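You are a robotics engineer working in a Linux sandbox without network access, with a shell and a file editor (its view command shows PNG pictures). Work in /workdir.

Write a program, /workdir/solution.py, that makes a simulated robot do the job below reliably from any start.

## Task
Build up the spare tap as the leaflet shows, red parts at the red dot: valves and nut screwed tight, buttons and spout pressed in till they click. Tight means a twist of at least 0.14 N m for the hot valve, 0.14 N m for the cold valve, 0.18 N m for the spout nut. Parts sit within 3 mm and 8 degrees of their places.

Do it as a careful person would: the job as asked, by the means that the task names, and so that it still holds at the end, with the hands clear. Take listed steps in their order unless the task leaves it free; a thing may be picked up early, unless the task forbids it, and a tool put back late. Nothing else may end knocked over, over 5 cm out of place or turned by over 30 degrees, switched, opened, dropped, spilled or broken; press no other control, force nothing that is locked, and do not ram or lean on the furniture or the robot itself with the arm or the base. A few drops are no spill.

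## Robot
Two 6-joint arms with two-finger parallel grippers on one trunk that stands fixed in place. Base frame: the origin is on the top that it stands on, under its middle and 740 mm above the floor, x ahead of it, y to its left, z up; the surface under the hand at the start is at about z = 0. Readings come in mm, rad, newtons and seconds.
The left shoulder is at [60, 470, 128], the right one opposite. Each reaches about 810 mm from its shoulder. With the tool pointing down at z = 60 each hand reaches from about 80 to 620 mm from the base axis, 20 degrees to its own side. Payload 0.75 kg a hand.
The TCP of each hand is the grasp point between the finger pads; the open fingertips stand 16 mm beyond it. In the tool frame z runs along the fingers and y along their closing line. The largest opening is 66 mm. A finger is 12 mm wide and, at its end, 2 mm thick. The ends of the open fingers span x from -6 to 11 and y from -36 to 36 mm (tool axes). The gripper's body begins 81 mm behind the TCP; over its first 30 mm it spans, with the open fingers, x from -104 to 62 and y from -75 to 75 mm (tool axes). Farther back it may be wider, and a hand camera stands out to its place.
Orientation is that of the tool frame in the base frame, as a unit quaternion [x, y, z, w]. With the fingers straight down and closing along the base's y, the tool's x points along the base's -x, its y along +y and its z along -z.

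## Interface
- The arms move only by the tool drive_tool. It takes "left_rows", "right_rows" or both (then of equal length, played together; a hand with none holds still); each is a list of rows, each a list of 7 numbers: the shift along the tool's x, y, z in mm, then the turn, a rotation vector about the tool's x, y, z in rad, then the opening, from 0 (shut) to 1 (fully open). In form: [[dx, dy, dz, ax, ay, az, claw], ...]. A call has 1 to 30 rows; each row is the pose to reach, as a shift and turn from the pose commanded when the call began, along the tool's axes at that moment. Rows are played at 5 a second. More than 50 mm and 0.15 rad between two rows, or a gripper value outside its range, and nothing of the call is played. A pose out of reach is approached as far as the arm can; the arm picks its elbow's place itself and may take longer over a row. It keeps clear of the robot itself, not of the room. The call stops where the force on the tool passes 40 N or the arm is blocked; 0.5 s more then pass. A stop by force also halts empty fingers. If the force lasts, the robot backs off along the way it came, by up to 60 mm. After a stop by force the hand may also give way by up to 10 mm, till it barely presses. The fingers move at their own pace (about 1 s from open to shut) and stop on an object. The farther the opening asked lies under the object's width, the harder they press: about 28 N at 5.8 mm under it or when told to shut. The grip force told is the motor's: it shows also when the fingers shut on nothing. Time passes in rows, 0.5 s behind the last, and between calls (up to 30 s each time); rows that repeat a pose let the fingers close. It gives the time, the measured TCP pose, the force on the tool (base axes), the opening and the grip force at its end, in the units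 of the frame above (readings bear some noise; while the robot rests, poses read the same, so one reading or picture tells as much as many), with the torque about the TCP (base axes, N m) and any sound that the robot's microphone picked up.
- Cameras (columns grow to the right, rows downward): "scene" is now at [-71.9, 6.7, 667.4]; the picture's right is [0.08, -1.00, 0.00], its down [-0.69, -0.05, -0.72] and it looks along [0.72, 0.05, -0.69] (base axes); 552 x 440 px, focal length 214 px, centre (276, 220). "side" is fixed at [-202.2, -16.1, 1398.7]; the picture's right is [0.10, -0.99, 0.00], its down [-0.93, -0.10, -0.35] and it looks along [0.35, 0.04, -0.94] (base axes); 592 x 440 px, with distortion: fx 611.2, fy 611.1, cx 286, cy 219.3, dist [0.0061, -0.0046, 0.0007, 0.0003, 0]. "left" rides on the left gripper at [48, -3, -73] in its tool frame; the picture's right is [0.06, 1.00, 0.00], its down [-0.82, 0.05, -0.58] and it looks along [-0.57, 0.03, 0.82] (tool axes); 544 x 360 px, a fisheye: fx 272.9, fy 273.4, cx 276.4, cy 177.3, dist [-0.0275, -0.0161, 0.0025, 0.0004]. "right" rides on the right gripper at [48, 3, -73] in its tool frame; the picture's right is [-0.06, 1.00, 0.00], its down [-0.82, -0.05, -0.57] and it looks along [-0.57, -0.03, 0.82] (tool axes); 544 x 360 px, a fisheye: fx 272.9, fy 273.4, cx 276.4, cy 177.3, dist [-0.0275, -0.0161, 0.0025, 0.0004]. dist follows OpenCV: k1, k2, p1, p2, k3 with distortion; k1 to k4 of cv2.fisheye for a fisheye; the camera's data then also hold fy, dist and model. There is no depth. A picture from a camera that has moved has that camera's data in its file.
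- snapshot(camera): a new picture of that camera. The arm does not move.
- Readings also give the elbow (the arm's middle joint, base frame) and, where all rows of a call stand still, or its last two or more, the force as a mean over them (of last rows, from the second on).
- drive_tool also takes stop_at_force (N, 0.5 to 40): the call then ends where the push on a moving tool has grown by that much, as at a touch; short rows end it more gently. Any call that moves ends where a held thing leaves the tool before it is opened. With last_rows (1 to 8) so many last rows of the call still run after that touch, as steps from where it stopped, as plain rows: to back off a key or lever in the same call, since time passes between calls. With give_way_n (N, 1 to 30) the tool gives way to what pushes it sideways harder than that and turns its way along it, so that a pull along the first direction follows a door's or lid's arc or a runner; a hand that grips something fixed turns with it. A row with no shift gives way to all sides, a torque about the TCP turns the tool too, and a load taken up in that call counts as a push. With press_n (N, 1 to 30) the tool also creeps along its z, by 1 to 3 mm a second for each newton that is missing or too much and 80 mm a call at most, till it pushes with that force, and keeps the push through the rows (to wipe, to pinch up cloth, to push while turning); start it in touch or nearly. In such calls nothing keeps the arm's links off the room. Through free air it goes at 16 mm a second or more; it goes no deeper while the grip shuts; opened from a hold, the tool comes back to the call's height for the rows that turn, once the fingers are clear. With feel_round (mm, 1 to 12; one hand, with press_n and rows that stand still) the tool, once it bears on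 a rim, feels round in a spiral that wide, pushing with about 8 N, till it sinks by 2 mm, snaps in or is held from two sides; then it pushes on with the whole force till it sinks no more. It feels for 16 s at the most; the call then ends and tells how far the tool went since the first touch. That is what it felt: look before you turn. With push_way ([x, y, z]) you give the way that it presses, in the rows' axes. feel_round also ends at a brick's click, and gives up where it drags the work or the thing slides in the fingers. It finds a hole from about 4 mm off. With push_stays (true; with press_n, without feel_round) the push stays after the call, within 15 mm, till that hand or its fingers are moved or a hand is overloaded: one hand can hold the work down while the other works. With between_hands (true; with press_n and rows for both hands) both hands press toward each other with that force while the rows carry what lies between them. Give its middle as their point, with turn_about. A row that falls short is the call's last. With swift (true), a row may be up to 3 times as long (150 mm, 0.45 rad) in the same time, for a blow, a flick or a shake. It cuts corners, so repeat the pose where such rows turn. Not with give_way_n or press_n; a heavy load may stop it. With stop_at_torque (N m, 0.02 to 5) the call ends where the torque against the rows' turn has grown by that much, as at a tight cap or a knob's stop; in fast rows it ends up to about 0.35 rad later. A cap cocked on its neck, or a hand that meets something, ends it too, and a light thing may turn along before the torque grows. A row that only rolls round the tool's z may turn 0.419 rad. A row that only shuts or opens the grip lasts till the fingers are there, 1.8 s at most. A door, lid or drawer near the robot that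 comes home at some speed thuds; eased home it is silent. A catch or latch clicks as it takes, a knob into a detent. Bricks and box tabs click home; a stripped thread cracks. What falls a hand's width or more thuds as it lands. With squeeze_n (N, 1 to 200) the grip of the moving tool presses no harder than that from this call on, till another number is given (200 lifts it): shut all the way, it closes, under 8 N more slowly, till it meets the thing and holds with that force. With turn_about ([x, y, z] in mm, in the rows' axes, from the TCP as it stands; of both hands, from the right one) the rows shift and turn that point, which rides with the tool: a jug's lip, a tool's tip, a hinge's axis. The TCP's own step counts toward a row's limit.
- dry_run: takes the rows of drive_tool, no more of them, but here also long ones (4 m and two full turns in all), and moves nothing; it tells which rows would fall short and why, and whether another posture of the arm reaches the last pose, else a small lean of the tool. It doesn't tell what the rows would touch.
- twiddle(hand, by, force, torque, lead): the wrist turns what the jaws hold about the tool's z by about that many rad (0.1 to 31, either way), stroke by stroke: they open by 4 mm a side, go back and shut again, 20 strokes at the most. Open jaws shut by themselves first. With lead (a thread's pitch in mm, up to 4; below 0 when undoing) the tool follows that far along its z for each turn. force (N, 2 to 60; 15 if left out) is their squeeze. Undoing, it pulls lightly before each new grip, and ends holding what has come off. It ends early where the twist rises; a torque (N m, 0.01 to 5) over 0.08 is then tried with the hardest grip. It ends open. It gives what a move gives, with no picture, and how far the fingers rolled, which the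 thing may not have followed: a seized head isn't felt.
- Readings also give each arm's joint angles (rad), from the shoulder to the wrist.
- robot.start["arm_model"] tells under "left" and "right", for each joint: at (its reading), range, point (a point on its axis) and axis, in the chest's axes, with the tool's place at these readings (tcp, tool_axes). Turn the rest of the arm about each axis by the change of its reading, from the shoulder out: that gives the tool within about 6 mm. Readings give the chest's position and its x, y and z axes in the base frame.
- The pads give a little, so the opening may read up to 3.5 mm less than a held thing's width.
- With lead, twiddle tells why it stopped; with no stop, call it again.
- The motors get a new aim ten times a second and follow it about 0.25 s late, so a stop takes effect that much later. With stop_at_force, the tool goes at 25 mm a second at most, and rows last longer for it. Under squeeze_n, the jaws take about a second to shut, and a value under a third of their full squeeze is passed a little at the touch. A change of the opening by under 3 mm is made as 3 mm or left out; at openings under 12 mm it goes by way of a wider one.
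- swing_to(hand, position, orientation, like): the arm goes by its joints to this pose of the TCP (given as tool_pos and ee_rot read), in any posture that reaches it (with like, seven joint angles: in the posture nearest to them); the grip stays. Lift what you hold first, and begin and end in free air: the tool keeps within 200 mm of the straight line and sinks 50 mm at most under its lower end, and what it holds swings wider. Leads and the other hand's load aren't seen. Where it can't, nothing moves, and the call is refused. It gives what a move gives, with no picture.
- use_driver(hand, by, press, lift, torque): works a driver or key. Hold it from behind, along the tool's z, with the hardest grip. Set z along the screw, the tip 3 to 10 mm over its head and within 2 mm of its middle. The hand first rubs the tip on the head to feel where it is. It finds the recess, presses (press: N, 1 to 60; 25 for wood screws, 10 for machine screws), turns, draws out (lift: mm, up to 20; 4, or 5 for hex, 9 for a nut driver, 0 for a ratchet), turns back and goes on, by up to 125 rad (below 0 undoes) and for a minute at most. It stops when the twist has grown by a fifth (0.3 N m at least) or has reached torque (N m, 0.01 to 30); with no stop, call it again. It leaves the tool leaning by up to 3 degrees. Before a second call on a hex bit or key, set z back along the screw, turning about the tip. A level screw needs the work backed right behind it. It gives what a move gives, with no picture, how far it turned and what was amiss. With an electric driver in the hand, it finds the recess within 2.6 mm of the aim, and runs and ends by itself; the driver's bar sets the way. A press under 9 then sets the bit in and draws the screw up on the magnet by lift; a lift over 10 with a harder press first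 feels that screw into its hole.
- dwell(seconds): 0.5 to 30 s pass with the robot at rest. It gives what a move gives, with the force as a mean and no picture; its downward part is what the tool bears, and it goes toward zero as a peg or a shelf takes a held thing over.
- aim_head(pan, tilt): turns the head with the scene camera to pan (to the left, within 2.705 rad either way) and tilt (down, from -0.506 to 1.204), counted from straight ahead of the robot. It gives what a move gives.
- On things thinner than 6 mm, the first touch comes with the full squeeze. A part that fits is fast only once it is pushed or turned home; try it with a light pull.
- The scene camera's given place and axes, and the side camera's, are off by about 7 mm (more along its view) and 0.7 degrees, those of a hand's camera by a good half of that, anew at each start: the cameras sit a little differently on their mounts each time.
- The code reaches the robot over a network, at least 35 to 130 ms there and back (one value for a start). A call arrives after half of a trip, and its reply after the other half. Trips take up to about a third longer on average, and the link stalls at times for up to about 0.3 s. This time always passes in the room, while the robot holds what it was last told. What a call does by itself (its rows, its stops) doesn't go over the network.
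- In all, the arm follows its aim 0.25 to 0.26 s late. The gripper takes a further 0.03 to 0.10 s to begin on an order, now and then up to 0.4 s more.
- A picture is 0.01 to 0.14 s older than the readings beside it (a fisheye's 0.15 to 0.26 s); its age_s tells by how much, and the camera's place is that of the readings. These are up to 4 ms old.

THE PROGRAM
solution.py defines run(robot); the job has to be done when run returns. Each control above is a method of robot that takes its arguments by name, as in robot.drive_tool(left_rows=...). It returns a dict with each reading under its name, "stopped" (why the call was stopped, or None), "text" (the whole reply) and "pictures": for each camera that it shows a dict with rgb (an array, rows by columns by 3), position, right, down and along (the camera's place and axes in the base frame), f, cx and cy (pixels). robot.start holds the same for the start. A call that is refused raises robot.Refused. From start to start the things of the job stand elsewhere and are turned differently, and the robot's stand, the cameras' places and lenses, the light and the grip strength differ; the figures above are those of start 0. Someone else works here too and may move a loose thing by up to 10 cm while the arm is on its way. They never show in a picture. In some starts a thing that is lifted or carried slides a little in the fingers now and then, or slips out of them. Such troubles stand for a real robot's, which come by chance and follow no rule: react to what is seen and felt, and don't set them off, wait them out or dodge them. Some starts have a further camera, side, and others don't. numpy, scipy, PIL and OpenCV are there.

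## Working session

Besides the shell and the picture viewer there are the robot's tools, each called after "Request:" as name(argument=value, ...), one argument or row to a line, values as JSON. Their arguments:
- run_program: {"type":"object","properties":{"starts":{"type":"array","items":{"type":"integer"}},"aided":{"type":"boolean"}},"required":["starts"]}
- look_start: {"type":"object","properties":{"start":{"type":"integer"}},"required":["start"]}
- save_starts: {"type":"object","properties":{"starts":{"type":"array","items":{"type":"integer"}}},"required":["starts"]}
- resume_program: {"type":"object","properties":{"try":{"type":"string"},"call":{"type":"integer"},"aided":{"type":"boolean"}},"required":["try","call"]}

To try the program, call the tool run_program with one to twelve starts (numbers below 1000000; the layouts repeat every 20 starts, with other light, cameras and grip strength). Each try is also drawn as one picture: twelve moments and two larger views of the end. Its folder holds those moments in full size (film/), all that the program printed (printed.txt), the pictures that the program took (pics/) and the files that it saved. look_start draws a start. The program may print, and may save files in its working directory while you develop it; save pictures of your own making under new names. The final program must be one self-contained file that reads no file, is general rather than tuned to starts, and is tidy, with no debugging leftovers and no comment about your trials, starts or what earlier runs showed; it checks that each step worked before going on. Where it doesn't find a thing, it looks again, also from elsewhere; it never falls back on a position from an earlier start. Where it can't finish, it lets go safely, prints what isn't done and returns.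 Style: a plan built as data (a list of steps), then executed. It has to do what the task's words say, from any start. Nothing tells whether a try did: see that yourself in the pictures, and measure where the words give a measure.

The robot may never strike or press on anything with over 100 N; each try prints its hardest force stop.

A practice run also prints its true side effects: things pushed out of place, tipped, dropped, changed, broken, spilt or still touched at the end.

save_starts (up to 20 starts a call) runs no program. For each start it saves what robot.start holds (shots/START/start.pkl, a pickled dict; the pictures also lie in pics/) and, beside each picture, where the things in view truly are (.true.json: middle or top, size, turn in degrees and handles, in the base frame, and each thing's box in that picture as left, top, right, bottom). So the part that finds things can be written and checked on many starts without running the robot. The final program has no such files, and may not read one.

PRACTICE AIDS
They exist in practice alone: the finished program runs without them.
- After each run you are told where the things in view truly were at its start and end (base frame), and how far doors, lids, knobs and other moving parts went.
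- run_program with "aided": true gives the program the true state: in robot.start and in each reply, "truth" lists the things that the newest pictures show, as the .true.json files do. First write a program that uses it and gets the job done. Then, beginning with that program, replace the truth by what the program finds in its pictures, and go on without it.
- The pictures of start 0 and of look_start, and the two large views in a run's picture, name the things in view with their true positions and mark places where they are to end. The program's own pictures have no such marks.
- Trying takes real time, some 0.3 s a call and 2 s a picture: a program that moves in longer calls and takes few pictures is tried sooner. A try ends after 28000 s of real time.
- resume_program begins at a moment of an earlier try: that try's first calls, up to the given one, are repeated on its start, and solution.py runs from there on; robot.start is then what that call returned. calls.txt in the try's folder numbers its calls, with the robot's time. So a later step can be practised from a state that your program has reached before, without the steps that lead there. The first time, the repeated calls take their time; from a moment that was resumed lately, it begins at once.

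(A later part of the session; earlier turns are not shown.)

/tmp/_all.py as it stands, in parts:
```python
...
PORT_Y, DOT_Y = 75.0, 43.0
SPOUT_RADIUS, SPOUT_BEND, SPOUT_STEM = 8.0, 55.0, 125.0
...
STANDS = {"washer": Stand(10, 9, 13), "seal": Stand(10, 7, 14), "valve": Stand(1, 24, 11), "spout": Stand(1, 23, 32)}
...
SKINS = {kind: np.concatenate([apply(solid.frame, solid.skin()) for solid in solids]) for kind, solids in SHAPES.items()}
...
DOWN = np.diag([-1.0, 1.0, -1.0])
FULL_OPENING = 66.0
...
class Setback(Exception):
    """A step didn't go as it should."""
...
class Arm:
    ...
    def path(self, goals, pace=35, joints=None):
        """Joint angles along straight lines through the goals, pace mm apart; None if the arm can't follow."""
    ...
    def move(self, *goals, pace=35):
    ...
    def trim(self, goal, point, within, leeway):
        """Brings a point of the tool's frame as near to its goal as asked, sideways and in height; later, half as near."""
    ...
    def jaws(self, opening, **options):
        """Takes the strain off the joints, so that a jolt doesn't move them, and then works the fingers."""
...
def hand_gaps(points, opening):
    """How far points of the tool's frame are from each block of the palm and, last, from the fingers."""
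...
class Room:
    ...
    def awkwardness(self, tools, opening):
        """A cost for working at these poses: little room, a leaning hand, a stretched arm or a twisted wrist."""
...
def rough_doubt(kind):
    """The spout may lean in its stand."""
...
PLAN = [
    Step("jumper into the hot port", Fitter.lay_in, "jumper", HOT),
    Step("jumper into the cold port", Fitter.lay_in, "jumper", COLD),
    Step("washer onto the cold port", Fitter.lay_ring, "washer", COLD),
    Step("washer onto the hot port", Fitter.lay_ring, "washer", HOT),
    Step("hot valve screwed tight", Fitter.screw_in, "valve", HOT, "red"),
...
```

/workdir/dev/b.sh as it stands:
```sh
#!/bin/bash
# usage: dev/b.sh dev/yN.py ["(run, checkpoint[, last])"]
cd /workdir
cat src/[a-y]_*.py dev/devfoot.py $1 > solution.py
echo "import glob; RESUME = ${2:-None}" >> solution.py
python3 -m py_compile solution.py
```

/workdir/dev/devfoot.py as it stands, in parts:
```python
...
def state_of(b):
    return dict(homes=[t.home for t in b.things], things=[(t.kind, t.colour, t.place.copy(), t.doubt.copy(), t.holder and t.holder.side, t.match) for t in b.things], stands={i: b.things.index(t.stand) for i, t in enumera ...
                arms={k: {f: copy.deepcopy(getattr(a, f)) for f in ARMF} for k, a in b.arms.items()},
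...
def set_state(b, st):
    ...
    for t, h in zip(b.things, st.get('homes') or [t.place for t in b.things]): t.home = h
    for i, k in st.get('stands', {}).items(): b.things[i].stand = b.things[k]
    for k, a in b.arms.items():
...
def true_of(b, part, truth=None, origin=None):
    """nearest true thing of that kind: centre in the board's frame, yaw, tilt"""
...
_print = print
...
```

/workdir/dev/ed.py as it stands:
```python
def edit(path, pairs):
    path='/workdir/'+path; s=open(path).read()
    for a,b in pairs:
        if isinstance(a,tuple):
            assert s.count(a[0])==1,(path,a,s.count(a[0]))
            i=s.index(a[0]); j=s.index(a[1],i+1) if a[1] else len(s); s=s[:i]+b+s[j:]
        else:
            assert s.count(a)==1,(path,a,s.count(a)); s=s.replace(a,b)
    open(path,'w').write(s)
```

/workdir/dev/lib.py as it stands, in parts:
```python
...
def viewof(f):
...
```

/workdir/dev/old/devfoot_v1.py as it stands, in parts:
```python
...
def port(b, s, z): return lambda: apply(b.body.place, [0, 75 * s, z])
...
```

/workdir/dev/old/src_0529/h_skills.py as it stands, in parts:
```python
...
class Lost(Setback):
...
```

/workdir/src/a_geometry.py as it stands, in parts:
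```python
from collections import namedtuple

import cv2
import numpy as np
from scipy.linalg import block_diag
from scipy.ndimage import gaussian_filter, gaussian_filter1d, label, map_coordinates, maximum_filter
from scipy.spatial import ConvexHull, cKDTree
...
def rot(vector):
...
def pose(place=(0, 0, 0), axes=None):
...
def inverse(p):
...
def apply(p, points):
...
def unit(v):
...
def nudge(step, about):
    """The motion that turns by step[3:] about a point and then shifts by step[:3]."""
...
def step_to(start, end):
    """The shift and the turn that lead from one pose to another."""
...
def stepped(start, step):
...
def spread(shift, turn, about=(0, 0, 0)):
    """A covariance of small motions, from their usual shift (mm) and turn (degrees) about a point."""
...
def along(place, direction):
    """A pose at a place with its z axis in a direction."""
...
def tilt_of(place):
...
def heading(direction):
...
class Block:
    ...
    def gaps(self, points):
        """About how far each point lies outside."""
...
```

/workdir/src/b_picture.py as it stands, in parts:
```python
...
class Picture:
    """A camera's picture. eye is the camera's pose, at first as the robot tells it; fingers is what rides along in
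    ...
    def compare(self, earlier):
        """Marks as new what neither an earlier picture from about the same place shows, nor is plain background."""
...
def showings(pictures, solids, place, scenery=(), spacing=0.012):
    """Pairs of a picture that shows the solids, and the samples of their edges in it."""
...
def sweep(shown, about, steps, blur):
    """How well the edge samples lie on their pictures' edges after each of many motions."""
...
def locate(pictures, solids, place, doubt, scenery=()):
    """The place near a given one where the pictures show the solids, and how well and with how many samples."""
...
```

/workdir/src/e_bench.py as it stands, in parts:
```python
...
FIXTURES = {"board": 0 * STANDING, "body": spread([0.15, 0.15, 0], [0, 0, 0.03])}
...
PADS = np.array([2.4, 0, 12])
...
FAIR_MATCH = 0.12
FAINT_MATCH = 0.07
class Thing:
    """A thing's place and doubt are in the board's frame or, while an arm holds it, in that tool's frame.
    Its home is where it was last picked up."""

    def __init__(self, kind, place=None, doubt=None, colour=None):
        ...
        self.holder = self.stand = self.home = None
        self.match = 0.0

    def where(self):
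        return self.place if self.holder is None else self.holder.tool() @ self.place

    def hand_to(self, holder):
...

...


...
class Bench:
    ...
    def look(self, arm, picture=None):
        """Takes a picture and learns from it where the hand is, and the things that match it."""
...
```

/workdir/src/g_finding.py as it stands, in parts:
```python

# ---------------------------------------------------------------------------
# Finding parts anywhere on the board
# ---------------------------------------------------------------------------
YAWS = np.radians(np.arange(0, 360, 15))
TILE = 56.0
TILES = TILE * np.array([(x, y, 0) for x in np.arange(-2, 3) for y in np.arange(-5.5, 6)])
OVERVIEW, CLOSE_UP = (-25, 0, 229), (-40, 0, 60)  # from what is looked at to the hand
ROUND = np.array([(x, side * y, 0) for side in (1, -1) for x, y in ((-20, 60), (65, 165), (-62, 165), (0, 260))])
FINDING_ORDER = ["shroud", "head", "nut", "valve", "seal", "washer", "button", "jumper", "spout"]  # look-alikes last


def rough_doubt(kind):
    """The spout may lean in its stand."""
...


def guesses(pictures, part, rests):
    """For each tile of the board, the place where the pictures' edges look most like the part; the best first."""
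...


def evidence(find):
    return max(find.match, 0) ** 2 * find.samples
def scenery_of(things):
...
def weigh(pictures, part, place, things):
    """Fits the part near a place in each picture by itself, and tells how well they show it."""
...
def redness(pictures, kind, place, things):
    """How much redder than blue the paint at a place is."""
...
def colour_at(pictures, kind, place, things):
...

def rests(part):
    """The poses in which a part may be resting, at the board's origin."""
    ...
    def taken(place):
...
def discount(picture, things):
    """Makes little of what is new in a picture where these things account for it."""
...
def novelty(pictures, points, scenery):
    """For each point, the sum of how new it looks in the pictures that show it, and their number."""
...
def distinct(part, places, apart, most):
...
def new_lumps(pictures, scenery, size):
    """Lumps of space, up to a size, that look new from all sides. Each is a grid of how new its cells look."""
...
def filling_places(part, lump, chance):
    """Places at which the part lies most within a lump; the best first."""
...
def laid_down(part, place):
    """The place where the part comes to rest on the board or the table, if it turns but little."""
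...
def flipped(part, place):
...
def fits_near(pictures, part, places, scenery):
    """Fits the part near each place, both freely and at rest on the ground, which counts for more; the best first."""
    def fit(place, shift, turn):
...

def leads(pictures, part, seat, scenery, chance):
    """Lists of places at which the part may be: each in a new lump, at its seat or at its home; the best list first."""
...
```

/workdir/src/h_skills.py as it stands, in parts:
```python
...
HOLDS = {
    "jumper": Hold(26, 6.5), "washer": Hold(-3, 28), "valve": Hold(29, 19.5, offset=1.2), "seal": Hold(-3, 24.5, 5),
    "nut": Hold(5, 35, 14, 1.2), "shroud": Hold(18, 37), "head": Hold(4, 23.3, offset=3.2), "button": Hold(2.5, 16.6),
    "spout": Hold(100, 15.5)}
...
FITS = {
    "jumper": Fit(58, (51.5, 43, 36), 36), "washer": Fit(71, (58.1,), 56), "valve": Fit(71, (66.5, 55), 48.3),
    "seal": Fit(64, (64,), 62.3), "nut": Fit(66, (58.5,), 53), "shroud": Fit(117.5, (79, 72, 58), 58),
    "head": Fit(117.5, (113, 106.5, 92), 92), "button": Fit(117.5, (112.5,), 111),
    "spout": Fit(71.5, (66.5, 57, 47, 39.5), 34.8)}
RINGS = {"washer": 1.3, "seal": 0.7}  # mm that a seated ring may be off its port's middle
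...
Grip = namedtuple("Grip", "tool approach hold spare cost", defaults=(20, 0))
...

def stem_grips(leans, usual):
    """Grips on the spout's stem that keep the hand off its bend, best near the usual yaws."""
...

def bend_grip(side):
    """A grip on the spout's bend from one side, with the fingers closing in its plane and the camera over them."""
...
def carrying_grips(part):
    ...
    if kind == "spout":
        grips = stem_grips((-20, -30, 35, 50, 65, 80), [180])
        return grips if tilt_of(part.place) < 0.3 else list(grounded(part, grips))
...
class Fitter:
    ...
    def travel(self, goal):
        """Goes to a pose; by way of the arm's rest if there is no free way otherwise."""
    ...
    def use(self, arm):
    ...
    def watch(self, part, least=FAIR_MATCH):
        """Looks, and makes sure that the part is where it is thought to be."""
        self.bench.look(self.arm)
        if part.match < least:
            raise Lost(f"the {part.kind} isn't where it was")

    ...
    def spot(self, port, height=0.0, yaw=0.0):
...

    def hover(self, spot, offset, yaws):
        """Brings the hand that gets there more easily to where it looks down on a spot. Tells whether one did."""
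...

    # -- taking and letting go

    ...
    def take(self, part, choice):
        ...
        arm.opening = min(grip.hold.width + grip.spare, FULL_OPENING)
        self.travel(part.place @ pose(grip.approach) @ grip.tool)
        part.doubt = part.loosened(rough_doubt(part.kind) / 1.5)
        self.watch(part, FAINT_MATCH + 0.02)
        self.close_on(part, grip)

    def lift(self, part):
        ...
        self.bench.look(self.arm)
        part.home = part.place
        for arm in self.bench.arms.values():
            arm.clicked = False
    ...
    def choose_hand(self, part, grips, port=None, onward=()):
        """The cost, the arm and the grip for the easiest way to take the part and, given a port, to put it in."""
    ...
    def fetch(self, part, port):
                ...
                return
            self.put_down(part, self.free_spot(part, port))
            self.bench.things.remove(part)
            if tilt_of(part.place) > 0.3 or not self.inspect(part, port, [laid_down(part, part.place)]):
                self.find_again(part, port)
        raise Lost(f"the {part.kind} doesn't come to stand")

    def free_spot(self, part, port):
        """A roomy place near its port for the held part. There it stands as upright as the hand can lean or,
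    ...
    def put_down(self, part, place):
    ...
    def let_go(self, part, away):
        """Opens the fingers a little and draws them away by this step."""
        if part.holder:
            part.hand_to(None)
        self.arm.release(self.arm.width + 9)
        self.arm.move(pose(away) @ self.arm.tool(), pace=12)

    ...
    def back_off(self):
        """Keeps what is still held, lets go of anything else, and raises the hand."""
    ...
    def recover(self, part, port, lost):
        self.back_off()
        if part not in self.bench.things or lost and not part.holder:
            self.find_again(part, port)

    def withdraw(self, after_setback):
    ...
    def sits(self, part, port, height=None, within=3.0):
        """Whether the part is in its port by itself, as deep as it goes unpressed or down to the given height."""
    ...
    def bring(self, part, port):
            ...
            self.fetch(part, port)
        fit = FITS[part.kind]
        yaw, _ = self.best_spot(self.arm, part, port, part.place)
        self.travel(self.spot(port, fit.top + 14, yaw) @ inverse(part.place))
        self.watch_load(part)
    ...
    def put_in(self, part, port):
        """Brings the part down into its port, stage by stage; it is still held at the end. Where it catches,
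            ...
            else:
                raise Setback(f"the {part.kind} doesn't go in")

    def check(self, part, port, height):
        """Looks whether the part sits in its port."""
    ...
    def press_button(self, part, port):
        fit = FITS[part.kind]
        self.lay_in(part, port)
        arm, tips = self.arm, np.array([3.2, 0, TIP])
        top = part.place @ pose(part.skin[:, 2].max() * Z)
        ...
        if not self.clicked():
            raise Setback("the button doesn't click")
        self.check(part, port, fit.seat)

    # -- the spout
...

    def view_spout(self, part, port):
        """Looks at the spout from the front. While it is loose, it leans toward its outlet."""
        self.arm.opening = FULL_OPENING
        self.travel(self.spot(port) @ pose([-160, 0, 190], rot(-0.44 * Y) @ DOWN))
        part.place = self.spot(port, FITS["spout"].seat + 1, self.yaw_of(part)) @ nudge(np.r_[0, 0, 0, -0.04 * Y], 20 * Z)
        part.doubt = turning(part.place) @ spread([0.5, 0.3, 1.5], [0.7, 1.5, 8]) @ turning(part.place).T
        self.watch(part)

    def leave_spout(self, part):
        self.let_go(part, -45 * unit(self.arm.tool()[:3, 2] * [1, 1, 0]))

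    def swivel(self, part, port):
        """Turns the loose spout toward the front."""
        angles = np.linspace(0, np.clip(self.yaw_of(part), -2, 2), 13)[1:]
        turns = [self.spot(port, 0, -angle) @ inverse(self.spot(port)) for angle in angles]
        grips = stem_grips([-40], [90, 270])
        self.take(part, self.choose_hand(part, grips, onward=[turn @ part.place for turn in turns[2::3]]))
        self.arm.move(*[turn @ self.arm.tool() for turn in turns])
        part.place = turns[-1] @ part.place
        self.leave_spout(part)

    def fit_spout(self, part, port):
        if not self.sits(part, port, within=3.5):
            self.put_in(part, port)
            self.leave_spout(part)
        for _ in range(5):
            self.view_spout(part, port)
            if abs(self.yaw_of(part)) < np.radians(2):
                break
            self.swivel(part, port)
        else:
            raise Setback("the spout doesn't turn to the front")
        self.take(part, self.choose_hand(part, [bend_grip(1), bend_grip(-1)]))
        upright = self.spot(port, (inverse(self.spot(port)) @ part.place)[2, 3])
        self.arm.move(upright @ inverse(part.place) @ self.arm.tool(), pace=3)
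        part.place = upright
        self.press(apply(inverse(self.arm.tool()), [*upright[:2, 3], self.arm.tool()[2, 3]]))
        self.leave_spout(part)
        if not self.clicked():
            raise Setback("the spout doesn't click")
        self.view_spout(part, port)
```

```bash
cd /workdir && export OMP_NUM_THREADS=1 OPENBLAS_NUM_THREADS=1 && python3 - <<'E'
import sys; sys.path.insert(0,'dev')
from ed import edit
edit('src/a_geometry.py',[("gaussian_filter, gaussian_filter1d, label, map_coordinates, maximum_filter","gaussian_filter, gaussian_filter1d, map_coordinates")])
edit('src/e_bench.py',[('''    Its home is where it was last picked up."""''','''    Its home is where it was last picked up; it is placed once the hand has brought it all the way into its port."""'''),
('''        self.match = 0.0

    def where(self):''','''        self.placed = self.lost = False
        self.match = 0.0

    def where(self):''')])
edit('src/g_finding.py',[
('''OVERVIEW, CLOSE_UP = (-25, 0, 229), (-40, 0, 60)  # from what is looked at to the hand
''',''),
(('FINDING_ORDER =','def rough_doubt'),'''FINDING_ORDER = ["spout", "shroud", "head", "nut", "valve", "seal", "washer", "button", "jumper"]  # look-alikes last
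AROUND = [pose([x, y, 0]) for x in (0, -8, 8) for y in (0, -8, 8)]
SURE = 5.0  # the evidence for a find that needs no closer look

# The hand's pose from what it looks at.
OVERVIEW, CLOSE_UP = pose([-25, 0, 229], DOWN), pose([-40, 0, 60], DOWN)
SIDE_VIEW = pose([-135, 0, -33], rot(-0.44 * Y) @ DOWN)


'''),
(('def guesses(','def evidence'),'''def guesses(pictures, part):
    """For each tile of the board, the places where the edges look most like the standing part; the best first."""
    spout = part.kind == "spout"
    solids, pitch, blur, spacing = (part.solids[1:], 4, 3, 0.025) if spout else (part.solids, 2, 1.5, 0.012)
    rest = STANDS[part.kind].rest if part.kind in STANDS else 0
    yaws = {"head": YAWS[:6], "spout": YAWS}.get(part.kind, [0])
    span = np.arange(-TILE / 2, TILE / 2, pitch)
    steps = np.array([(x, y, 0, 0, 0, 0) for x in span for y in span])
    found = []
    for place in (pose(tile + rest * Z, rot(yaw * Z)) for tile in TILES for yaw in yaws):
        scores = np.zeros(len(steps))
        for picture, rows in showings(pictures, solids, place, (), spacing):
            scores += np.maximum(sweep([(picture, rows)], place[:3, 3], steps, blur), 0) ** 2 * len(rows)
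        found.append((scores.max(), stepped(place, steps[scores.argmax()])))
    return [place for _, place in sorted(found, key=lambda guess: -guess[0])]


'''),
(('def rests(part)','# ---------------------------------------------------------------------------\n# Finding a part that has'),'''def taken(place, things):
    skins = np.concatenate([apply(thing.place, thing.skin) for thing in things])
    skins = skins[(skins[:, 2] > 1) & (skins[:, 2] < 70)]
    return np.linalg.norm(skins[:, :2] - place[:2, 3], axis=1).min() < 8


def candidates(pictures, part, things):
    """Finds at different free spots where the part may be standing; the best first."""
    finds = []
    for place in guesses(pictures, part):
        if len(finds) < 12 and not taken(place, things) and all(abs(step_to(place, f.place)).max() > 4 for f in finds):
            finds.append(weigh(pictures, part, place, things))
    finds.sort(key=evidence, reverse=True)
    return [find for rank, find in enumerate(finds)
            if all(np.linalg.norm(apply(find.place - better.place, part.middle)) > 18 for better in finds[:rank])]


''')])
edit('src/h_skills.py',[
(('def stem_grips(','def bend_grip'),'''def stem_grips():
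    """Grips on the spout's stem that keep the hand off its bend, best from behind it."""
    grips = []
    for yaw in YAWS:
        for rank, lean in enumerate(np.radians([-20, -30, 35, 50, 65, 80])):
            tool = pose(HOLDS["spout"].tip * Z, rot(yaw * Z) @ rot(lean * Y) @ DOWN) @ pose([-2, 0, -5])
            points = apply(inverse(tool), SKINS["spout"])
            if (hand_gaps(points[points[:, 2] < -25], HOLDS["spout"].width) > -2).all():
                cost = 60 * rank + 40 * abs(yaw - np.pi)
                grips.append(Grip(tool, -45 * unit(tool[:3, 2] * [1, 1, 0]), HOLDS["spout"], cost=cost))
    return grips


def outlet_grips():
    """Grips from above across the spout's bend, where it slopes down to the outlet."""
    point = SPOUT_BEND * (rot(-2.5 * Y) @ X - X) + SPOUT_STEM * Z
    tools = [pose(point, rot(lean * Y) @ rot(yaw * Z) @ DOWN) for yaw in (0, np.pi) for lean in (0, -0.3)]
    return [Grip(tool @ pose([-2, 0, -5]), 45 * Z, HOLDS["spout"]._replace(squeeze=12), spare=50) for tool in tools]


'''),
("stem_grips((-20, -30, 35, 50, 65, 80), [180])","stem_grips()"),
('''        if part.match < least:
            raise Lost(f"the {part.kind} isn't''','''        if part.match < least and not part.placed:
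            raise Lost(f"the {part.kind} isn't'''),
(('    def hover(','    # -- taking and letting go'),'''    def hover(self, spot, view, yaws):
        """Brings the handier hand to a view of a spot, turned by one of the yaws. Tells whether it got there."""
        choices = [(np.inf, None, None)]
        for arm in self.bench.arms.values():
            room = self.room(arm)
            for rank, (rise, yaw) in enumerate(product((0, 30, 60), yaws)):
                tool = spot @ pose(rise * Z, rot(yaw * arm.leftward * Z)) @ view
                if room.gaps(tool, FULL_OPENING).min() > 8:
                    cost = 12 * rank - arm.leftward * spot[1, 3] / 2 + 20 * (arm is not self.arm)
                    choices.append((cost + room.awkwardness([tool], FULL_OPENING), arm, tool))
        cost, arm, tool = min(choices, key=lambda choice: choice[0])
        if cost < np.inf:
            self.use(arm)
            arm.opening = FULL_OPENING
            self.travel(tool)
        return cost < np.inf

    def approach(self, part, yaws, turn=0.0):
        """Brings a hand to where it sees the part well: from above or, if it is tall, from the side."""
        top = np.r_[apply(part.place, part.middle)[:2], apply(part.place, part.skin)[:, 2].max()]
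        return self.hover(pose(top, rot(turn * Z)), SIDE_VIEW if top[2] > 150 else CLOSE_UP, yaws)

    def look_round(self):
        spots = ROUND * [1, self.arm.leftward if self.arm else -1, 1]
        sightings = [self.bench.look(self.arm) for spot in spots if self.hover(pose(spot), OVERVIEW, (0, -0.4))]
        pictures = [sighting.picture for sighting in sightings if sighting.match > FAIR_MATCH]
        if not pictures:
            raise Setback("the hands' pictures don't show the board")
        return pictures

    def inspect(self, part, places, port=None):
        """Looks closely, from several sides, whether a part is near one of these places; if so, it joins the things."""
        things, pictures = self.bench.things, []
        part.place = places[0]
        for yaws in ((0.7, 0.3), (-0.3, 0), (-1.3, -0.9)):
            things.append(part)
            try:
                there = self.approach(part, yaws)
            finally:
                things.remove(part)
            pictures += [self.bench.look(self.arm).picture] if there else []
        find = fits_near(pictures, part, places, scenery_of(things))[0]
        part.place = flipped(part, find.place) if part.kind in RINGS and find.place[2, 2] < 0 else find.place
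        part.doubt = 4 * find.doubt
        if len(pictures) > 1 and find.match > (FAINT_MATCH if port is not None and self.sits(part, port) else FAIR_MATCH):
            things.append(part)
        return part in things

    def pick_out(self, pictures, parts):
        """Looks for standing parts of one kind, closely where the pictures leave a doubt. Tells which it found."""
        things, kind = self.bench.things, parts[0].kind
        finds = candidates(pictures, parts[0], things)[:len(parts) + 3]
        for find in finds:
            colour = colour_at(pictures, kind, find.place, things)
            part = next((part for part in parts if part not in things and part.colour == colour), None)
            if part and evidence(find) > max([SURE] + [1.8 * evidence(rival) for rival in finds[len(parts):]]):
                part.place, part.doubt = weigh(pictures, part, find.place, things).place, find.doubt
                things.append(part)
            elif part and not taken(find.place, things):
                self.inspect(part, [step @ find.place for step in AROUND])
        return [part for part in parts if part in things]

    def survey(self, parts):
        """Finds all parts, and the port with the red dot."""
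        things, pictures = self.bench.things, self.first_round
        for arm in self.bench.arms.values():
            self.bench.look(arm, Picture(self.bench.robot.start["pictures"][arm.side]))
        for _ in range(3):
            pictures[:] = self.look_round()
            for kind in FINDING_ORDER:
                missing = [part for part in parts if part.kind == kind and part not in things]
                for part in self.pick_out(pictures, missing) if missing else ():
                    part.home = part.place
                    if kind in STANDS and part.place[2, 3] > STANDS[kind].rest - 4:
                        part.stand = Thing(f"{kind} stand", pose(part.place[:3, 3] * [1, 1, 0]), spread(1, 1))
                        things.append(part.stand)
            if all(part in things for part in parts):
                left, right = (redness(pictures, "dot", self.spot(side * DOT_Y), things) for side in (1, -1))
                return np.sign(left - right) * PORT_Y
        raise Setback("no sight of the " + ", ".join(sorted({part.kind for part in parts if part not in things})))

    def find_again(self, part, port):
        """Searches for a lost part. Till it is found, the hands keep clear of its last place."""
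        things, last = self.bench.things, part.place
        pictures = self.look_round()
        things.remove(part)
        try:
            for picture in pictures:
                picture.compare(min(self.first_round, key=lambda first: np.linalg.norm(first.eye - picture.eye)))
                discount(picture, [thing for thing in things if thing.kind not in FIXTURES])
            seat = self.spot(port, FITS[part.kind].stages[-1], self.yaw_of(part))
            for places in leads(pictures, part, seat, things, self.chance):
                if self.inspect(part, places, port):
                    part.lost = False
                    return
            raise Lost(f"no sight of the {part.kind}")
        finally:
            if part.lost:
                part.place = last
                things.append(part)

'''),
('''        part.home = part.place
        for arm''','''        part.home, part.placed = part.place, False
        for arm'''),
('''            self.put_down(part, self.free_spot(part, port))
            self.bench.things.remove(part)
            if tilt_of(part.place) > 0.3 or not self.inspect(part, port, [laid_down(part, part.place)]):
                self.find_again(part, port)
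''','''            self.put_down(part, self.free_spot(part, port))
            part.home, part.lost = laid_down(part, part.place), True
            self.find_again(part, port)
'''),
('''            part.hand_to(None)
            self.bench.things.remove(part)
''','''            part.hand_to(None)
            part.lost = True
'''),
('''        self.back_off()
        if part not in self.bench.things or lost and not part.holder:
            self.find_again(part, port)
''','''        part.lost |= lost and not part.holder and not part.placed
        part.placed = False
        self.back_off()
        if part.lost:
            self.find_again(part, port)
'''),
('''                raise Setback(f"the {part.kind} doesn't go in")
''','''                raise Setback(f"the {part.kind} doesn't go in")
        part.placed = True
'''),
('''        self.bench.look(self.arm)
        yaw = heading((inverse(part.place) @ self.arm.tool())[:3, 0])''','''        self.bench.look(self.arm)
        seen, yaw = part.match > FAINT_MATCH, heading((inverse(part.place) @ self.arm.tool())[:3, 0])'''),
('''        self.travel(part.place @ pose(grip.approach) @ grip.tool)
        self.watch(part, FAINT_MATCH)

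    def centre_ring''','''        self.travel(part.place @ pose(grip.approach) @ grip.tool)
        self.watch(part, 0 if seen else FAINT_MATCH)

    def centre_ring'''),
('''        fit = FITS[part.kind]
        self.lay_in(part, port)
''','''        self.lay_in(part, port)
'''),
('''            raise Setback("the button doesn't click")
        self.check(part, port, fit.seat)
''','''            raise Setback("the button doesn't click")
'''),
(('    def view_spout(',None),'''    def view_spout(self, part, port):
        """Looks at the loose spout, which leans toward its outlet; from a slant, where its shine misleads least."""
        def leaning(yaw):
            return self.spot(port, FITS["spout"].seat + 1, yaw) @ nudge(np.r_[0, 0, 0, -0.04 * Y], 20 * Z)

        if not self.approach(part, (-0.85, 0.85, -2.3, 2.3), self.yaw_of(part)):
            raise Setback("no hand gets a view of the spout")
        play = part.doubt = spread([0.5, 0.5, 1.5], [1, 1, 8])
        part.place = leaning(self.yaw_of(part))
        sighting = self.bench.look(self.arm)
        if part.match < FAIR_MATCH:
            finds = [locate([sighting.picture], part.solids, leaning(yaw), play, sighting.scenery(part)) for yaw in YAWS]
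            part.place = max(finds, key=evidence).place
            self.watch(part, FAINT_MATCH + 0.02)

    def leave_spout(self, part):
        self.let_go(part, -45 * unit(self.arm.tool()[:3, 2] * [1, 1, 0]))

    def swivel(self, part, port):
        """Leads the loose spout toward the front between the fingers, which then close on it there."""
        yaw = self.yaw_of(part)
        angles = np.linspace(0, -yaw if abs(yaw) < 1.7 else -yaw / 2, 13)
        turns = [self.spot(port, 0, angle) @ inverse(self.spot(port)) for angle in angles]
        places = [turn @ part.place for turn in turns]
        _, arm, grip = choice = self.choose_hand(part, outlet_grips(), onward=places[3::3])
        self.take(part, choice)
        arm.jaws(arm.width + 4)
        height = (inverse(self.spot(port)) @ part.place)[2, 3]
        arm.move(*[place @ grip.tool for place in places[1:]])
        part.place = self.loose_spout(port, yaw + angles[-1])
        self.bench.look(arm)
        part.place = self.loose_spout(port, yaw + angles[-1])
        arm.trim(part.place @ grip.tool, PADS, 0.6, leeway=1.5)
        arm.jaws(0)
        arm.jaws(arm.width + 12)
        self.let_go(part, grip.approach)

    def fit_spout(self, part, port):
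        if not self.sits(part, port, within=5):
            self.put_in(part, port)
            self.leave_spout(part)
        self.view_spout(part, port)
        for _ in range(5):
            self.swivel(part, port)
            self.view_spout(part, port)
            if abs(self.yaw_of(part)) < np.radians(5):
                break
        else:
            raise Setback("the spout doesn't turn to the front")
        part.place = self.loose_spout(port, 0)
        self.take(part, self.choose_hand(part, [bend_grip(1), bend_grip(-1)]))
        upright = self.spot(port, (inverse(self.spot(port)) @ part.place)[2, 3], self.yaw_of(part))
        self.arm.move(upright @ inverse(part.place) @ self.arm.tool(), pace=3)
        part.place = upright
        self.press(apply(inverse(self.arm.tool()), [*upright[:2, 3], self.arm.tool()[2, 3]]))
        self.leave_spout(part)
        if not self.clicked():
            raise Setback("the spout doesn't click")
'''),
('''    def view_spout(self, part, port):
        """Looks at the loose spout, which leans toward its outlet; from a slant, where its shine misleads least."""
        def leaning(yaw):
            return self.spot(port, FITS["spout"].seat + 1, yaw) @ nudge(np.r_[0, 0, 0, -0.04 * Y], 20 * Z)

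''','''    def loose_spout(self, port, yaw):
        """The spout's place in its port before it is pressed: it leans toward its outlet."""
        return self.spot(port, FITS["spout"].seat + 1, yaw) @ nudge(np.r_[0, 0, 0, -0.04 * Y], 20 * Z)

    def view_spout(self, part, port):
        """Looks at the loose spout from a slant, where its shine misleads least."""
'''),
("part.place = leaning(self.yaw_of(part))","part.place = self.loose_spout(port, self.yaw_of(part))"),
('''            finds = [locate([sighting.picture], part.solids, leaning(yaw), play, sighting.scenery(part)) for yaw in YAWS]
''','''            places, scenery = [self.loose_spout(port, yaw) for yaw in YAWS], sighting.scenery(part)
            finds = [locate([sighting.picture], part.solids, place, play, scenery) for place in places]
'''),
('''        angles = np.linspace(0, -yaw if abs(yaw) < 1.7 else -yaw / 2, 13)
        turns = [self.spot(port, 0, angle) @ inverse(self.spot(port)) for angle in angles]
        places = [turn @ part.place for turn in turns]
''','''        goal = 0 if abs(yaw) < 1.7 else yaw / 2
        places = [self.loose_spout(port, angle) for angle in np.linspace(yaw, goal, 13)]
'''),
('''        height = (inverse(self.spot(port)) @ part.place)[2, 3]
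        arm.move(*[place @ grip.tool for place in places[1:]])
        part.place = self.loose_spout(port, yaw + angles[-1])
        self.bench.look(arm)
        part.place = self.loose_spout(port, yaw + angles[-1])
''','''        arm.move(*[place @ grip.tool for place in places[1:]])
        part.place = places[-1]
        self.bench.look(arm)
        part.place = self.loose_spout(port, goal)
'''),
])
edit('src/a_geometry.py',[("from collections import namedtuple\n","from collections import namedtuple\nfrom itertools import product\n")])
edit('src/g_finding.py',[(('def leads(',None),'''def leads(pictures, part, seat, things, chance):
    """Lists of places at which the part may be: each in a new lump, at its seat or at its home, the best list first;
    at last also where it may have been standing all along."""
    scenery, found = scenery_of(things), []
    lumps = new_lumps(pictures, scenery, np.linalg.norm(np.ptp(part.skin, axis=0)) + 10)
    for places in [[part.home], [seat], *(distinct(part, filling_places(part, lump, chance), 8, 24) for lump in lumps)]:
        finds = fits_near(pictures, part, places, scenery)
        total, count = novelty(pictures, apply(finds[0].place, part.skin), scenery)
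        new = 0.8 if places[0] is part.home else total.sum() / (count.sum() + 1)
        if new > 0.25:
            found.append((evidence(finds[0]) * new ** 2, [find.place for find in finds] + places))
    yield from (places for _, places in sorted(found, key=lambda lead: -lead[0]))
    yield from ([step @ find.place for step in AROUND] for find in candidates(pictures, part, things)[:2])
''')])
E
grep -n "inspect\|hover\|things.remove" dev/*.py | cut -c1-140
```

```text
dev/devfoot.py:91:traced(Fitter, 'inspect', lambda s, r, part, *a: f'{r} {part.kind} at{apply(part.place, Z * HALF.get(part.kind, 0))} tilt{
dev/devfoot.py:102:    if gone: b.things.remove(part)
dev/m3.py:6:    f,spare,hot=mock(f'/workdir/runs/060_start{sys.argv[1]}/ck_0.pkl'); n=[s.kind for s in PLAN].index(kind); part=spare[n]; f.b
dev/m4.py:11:lib._print([l for l in lib.LOG if 'inspect' in l])
dev/x13.py:5:    b.things.remove(b.P['seal'])
dev/x14.py:3:    a = b.arms['right']; a.opening = 60; s = b.P['spout']; b.things.remove(s)
dev/x16.py:4:    b.things.remove(b.P['head', 'left'])
dev/x16.py:9:    a.move(goal(6), pace=8); watch('hover')
dev/x17.py:3:    b.things.remove(b.P['head', 'left'])
dev/x17.py:17:    a.move(goal(8), pace=8); watch('hover'); checkpoint(b, 'sp1')
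dev/x25.py:32:            f.fetch(part, port); drop_on_way(f, part, port, rng, share); f.bench.things.remove(part)
dev/x25.py:38:            if part in f.bench.things: f.bench.things.remove(part)
dev/x9.py:30:        b.things.remove(part)
```

```bash
cd /workdir && export OMP_NUM_THREADS=1 OPENBLAS_NUM_THREADS=1 && python3 - <<'E'
import sys; sys.path.insert(0,'dev')
from ed import edit
edit('src/h_skills.py',[
('''        part.lost |= lost and not part.holder and not part.placed
        part.placed = False
        self.back_off()
''','''        """Makes ready for a new try. A part that was placed is first looked for in its port."""
        if lost and not part.holder:
            part.lost, part.placed = not part.placed, False
        self.back_off()
'''),
('''                    part.lost = False
''','''                    part.lost, part.placed = False, self.sits(part, port)
'''),
('''        part.place = places[-1]
        self.bench.look(arm)''','''        part.place, part.doubt = places[-1], rough_doubt(part.kind)
        self.bench.look(arm)'''),
])
edit('dev/devfoot.py',[("return dict(homes=","return dict(flags=[(t.placed, t.lost) for t in b.things], homes="),
("    for i, k in st.get('stands'","    for t, h in zip(b.things, st.get('flags', [])): t.placed, t.lost = h\n    for i, k in st.get('stands'")])
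E
cd dev; cat > f2.py <<'E'
"""survey offline: f2.py 64_46 ... ; prints evidence and error for each candidate; ? = inspected"""
from lib import *
import lib
_c=candidates; W=[]
def cand(*a):
    W[:]=_c(*a); return W
lib.candidates=cand
for s in sys.argv[1:]:
    views=[]; d='/workdir/runs/%03d_start%s'%(int(s.split('_')[0]),s.split('_')[1])
    for i in range(2,10):
        b,v=viewof(f'{d}/L{i:03d}.pkl'); views.append(v)
    truth=sum((v.rec['truth'] for v in views),[]); o=v.rec['origin']; out=[]; t0=time.time()
    f=Fitter.__new__(Fitter); f.bench=b; spare=[Thing(st.kind,colour=st.colour) for st in PLAN]
    def err(kind,place):
        p=Thing(kind,place); t=true_of(b,p,truth,o); return np.hypot(*(t[0]-apply(place,[-56,0,90] if kind=='spout' else [0,0,0]))[:2])
    def inspect(part,places,port=None):
        e=err(part.kind,places[0]); out.append(f'?{e:.0f}')
        if e<13: part.place=places[0]; part.doubt=rough_doubt(part.kind); b.things.append(part)
    f.inspect=inspect
    for kind in FINDING_ORDER:
        parts=[p for p in spare if p.kind==kind]; out.append('| '+kind[:3]); got=f.pick_out(views,parts)
        out+=[f'{evidence(x):.0f}e{err(kind,x.place):.0f}' for x in W[:len(parts)+1]]+['MISSING']*(len(parts)-len(got))+[f'WRONG' for p in got if err(kind,p.place)>13]
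    lib._print(s,f'{time.time()-t0:.0f}s',*out)
E
(python3 f2.py 64_46 64_43 64_40 60_19; python3 mock.py 31 2>&1 | tail -5) & (python3 f2.py 64_44 64_45 64_41 60_28;  SHIFT=-50,0 python3 mock.py 39 2>&1 | tail -5); wait
```

```text
64_46 77s | spo 15e4 7e5 | shr 24e1 22e1 3e76 | hea 39e0 34e1 2e21 | nut 12e0 5e135 | val 12e1 6e1 2e110 | sea 9e1 4e134 | was ?0 ?12 4e0 2e12 1e187 | but ?1 ?1 8e1 6e147 5e1 | jum ?6 9e0 3e6 2e59
64_43 73s | spo 19e4 9e5 | shr 39e1 23e1 2e192 | hea 38e1 32e1 2e22 | nut 19e0 2e236 | val 12e1 9e0 2e113 | sea 10e0 5e134 | was ?3 ?3 4e3 4e3 1e187 | but 9e1 6e0 2e92 | jum ?5 8e1 4e5 1e204
64_40 71s | spo 21e4 10e2 | shr 27e1 18e0 2e76 | hea 33e1 32e0 2e102 | nut 23e1 6e134 | val 14e1 7e0 1e105 | sea 11e1 2e65 | was 7e0 6e1 1e143 | but ?1 ?0 10e1 8e0 7e147 | jum 10e1 10e1 2e60
0l 0r 2r 2l 0l 0r 2l 4l 66r 0l 2l 5r 0r 0l 38r 40l 32l 137l ok
64_44 74s | spo ?3 15e3 12e432 | shr 23e1 22e1 2e76 | hea 35e0 34e1 2e264 | nut 18e0 7e135 | val 10e1 6e1 1e108 | sea 8e0 2e70 | was ?0 ?0 3e0 3e0 1e143 | but ?0 ?1 9e0 6e1 6e148 | jum 9e0 7e0 1e58
64_45 74s | spo 22e5 11e5 | shr 27e0 23e1 2e76 | hea 33e0 32e0 2e21 | nut 18e1 5e64 | val 12e1 7e1 1e105 | sea 11e1 3e70 | was ?1 5e0 4e1 1e237 | but ?0 ?1 8e0 8e148 7e148 | jum 12e0 9e2 3e59
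64_41 72s | spo ?3 18e3 11e6 | shr 25e0 20e1 2e77 | hea 32e0 24e0 3e20 | nut 22e1 5e65 | val 11e1 7e1 2e106 | sea 11e1 2e70 | was 6e1 6e0 1e188 | but ?148 ?0 ?1 8e148 8e0 8e1 | jum 13e1 10e0 0e18
60_28 71s | spo ?5 10e5 9e267 | shr ?68 ?127 ?97 ?104 ?145 1e68 1e127 1e97 MISSING MISSING | hea ?263 ?176 ?23 ?22 ?22 2e263 2e176 1e23 MISSING MISSING | nut 21e1 3e299 | val ?76 ?67 ?144 ?201 ?111 1e76 0e67 0e144 MISSING MISSING | sea ?69 ?418 ?360 3e69 1e418 MISSING | was ?188 ?188 ?210 ?307 ?220 2e188 1e188 1e210 MISSING MISSING | but ?107 ?107 ?175 ?142 0e107 0e107 0e175 MISSING MISSING | jum ?161 ?193 ?169 ?210 ?189 0e161 0e193 0e169 MISSING MISSING
0l 0r 2r 2l 0l 0r 3r 0r 64r 0l 0l 9r 0r 0l 40r 45l 137l okTraceback (most recent call last):
  File "/workdir/dev/f2.py", line 11, in <module>
    b,v=viewof(f'{d}/L{i:03d}.pkl'); views.append(v)
        ~~~~~~^^^^^^^^^^^^^^^^^^^^^
  File "/workdir/dev/lib.py", line 44, in viewof
    b,a,c=loadlook(f); return b,c
          ~~~~~~~~^^^
  File "/workdir/dev/lib.py", line 11, in loadlook
    r=pickle.load(open(f,'rb')); shot=dict(r['shot']); shot['rgb']=cv2.imdecode(shot['rgb'],1); c=Picture(shot)
                  ~~~~^^^^^^^^
FileNotFoundError: [Errno 2] No such file or directory: '/workdir/runs/060_start19/L002.pkl'
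```

```bash
cd /workdir && dev/b.sh dev/y1.py && python3 -m pyflakes solution.py 2>&1 | head -5
```

```text
python3.13: No module named pyflakes
```

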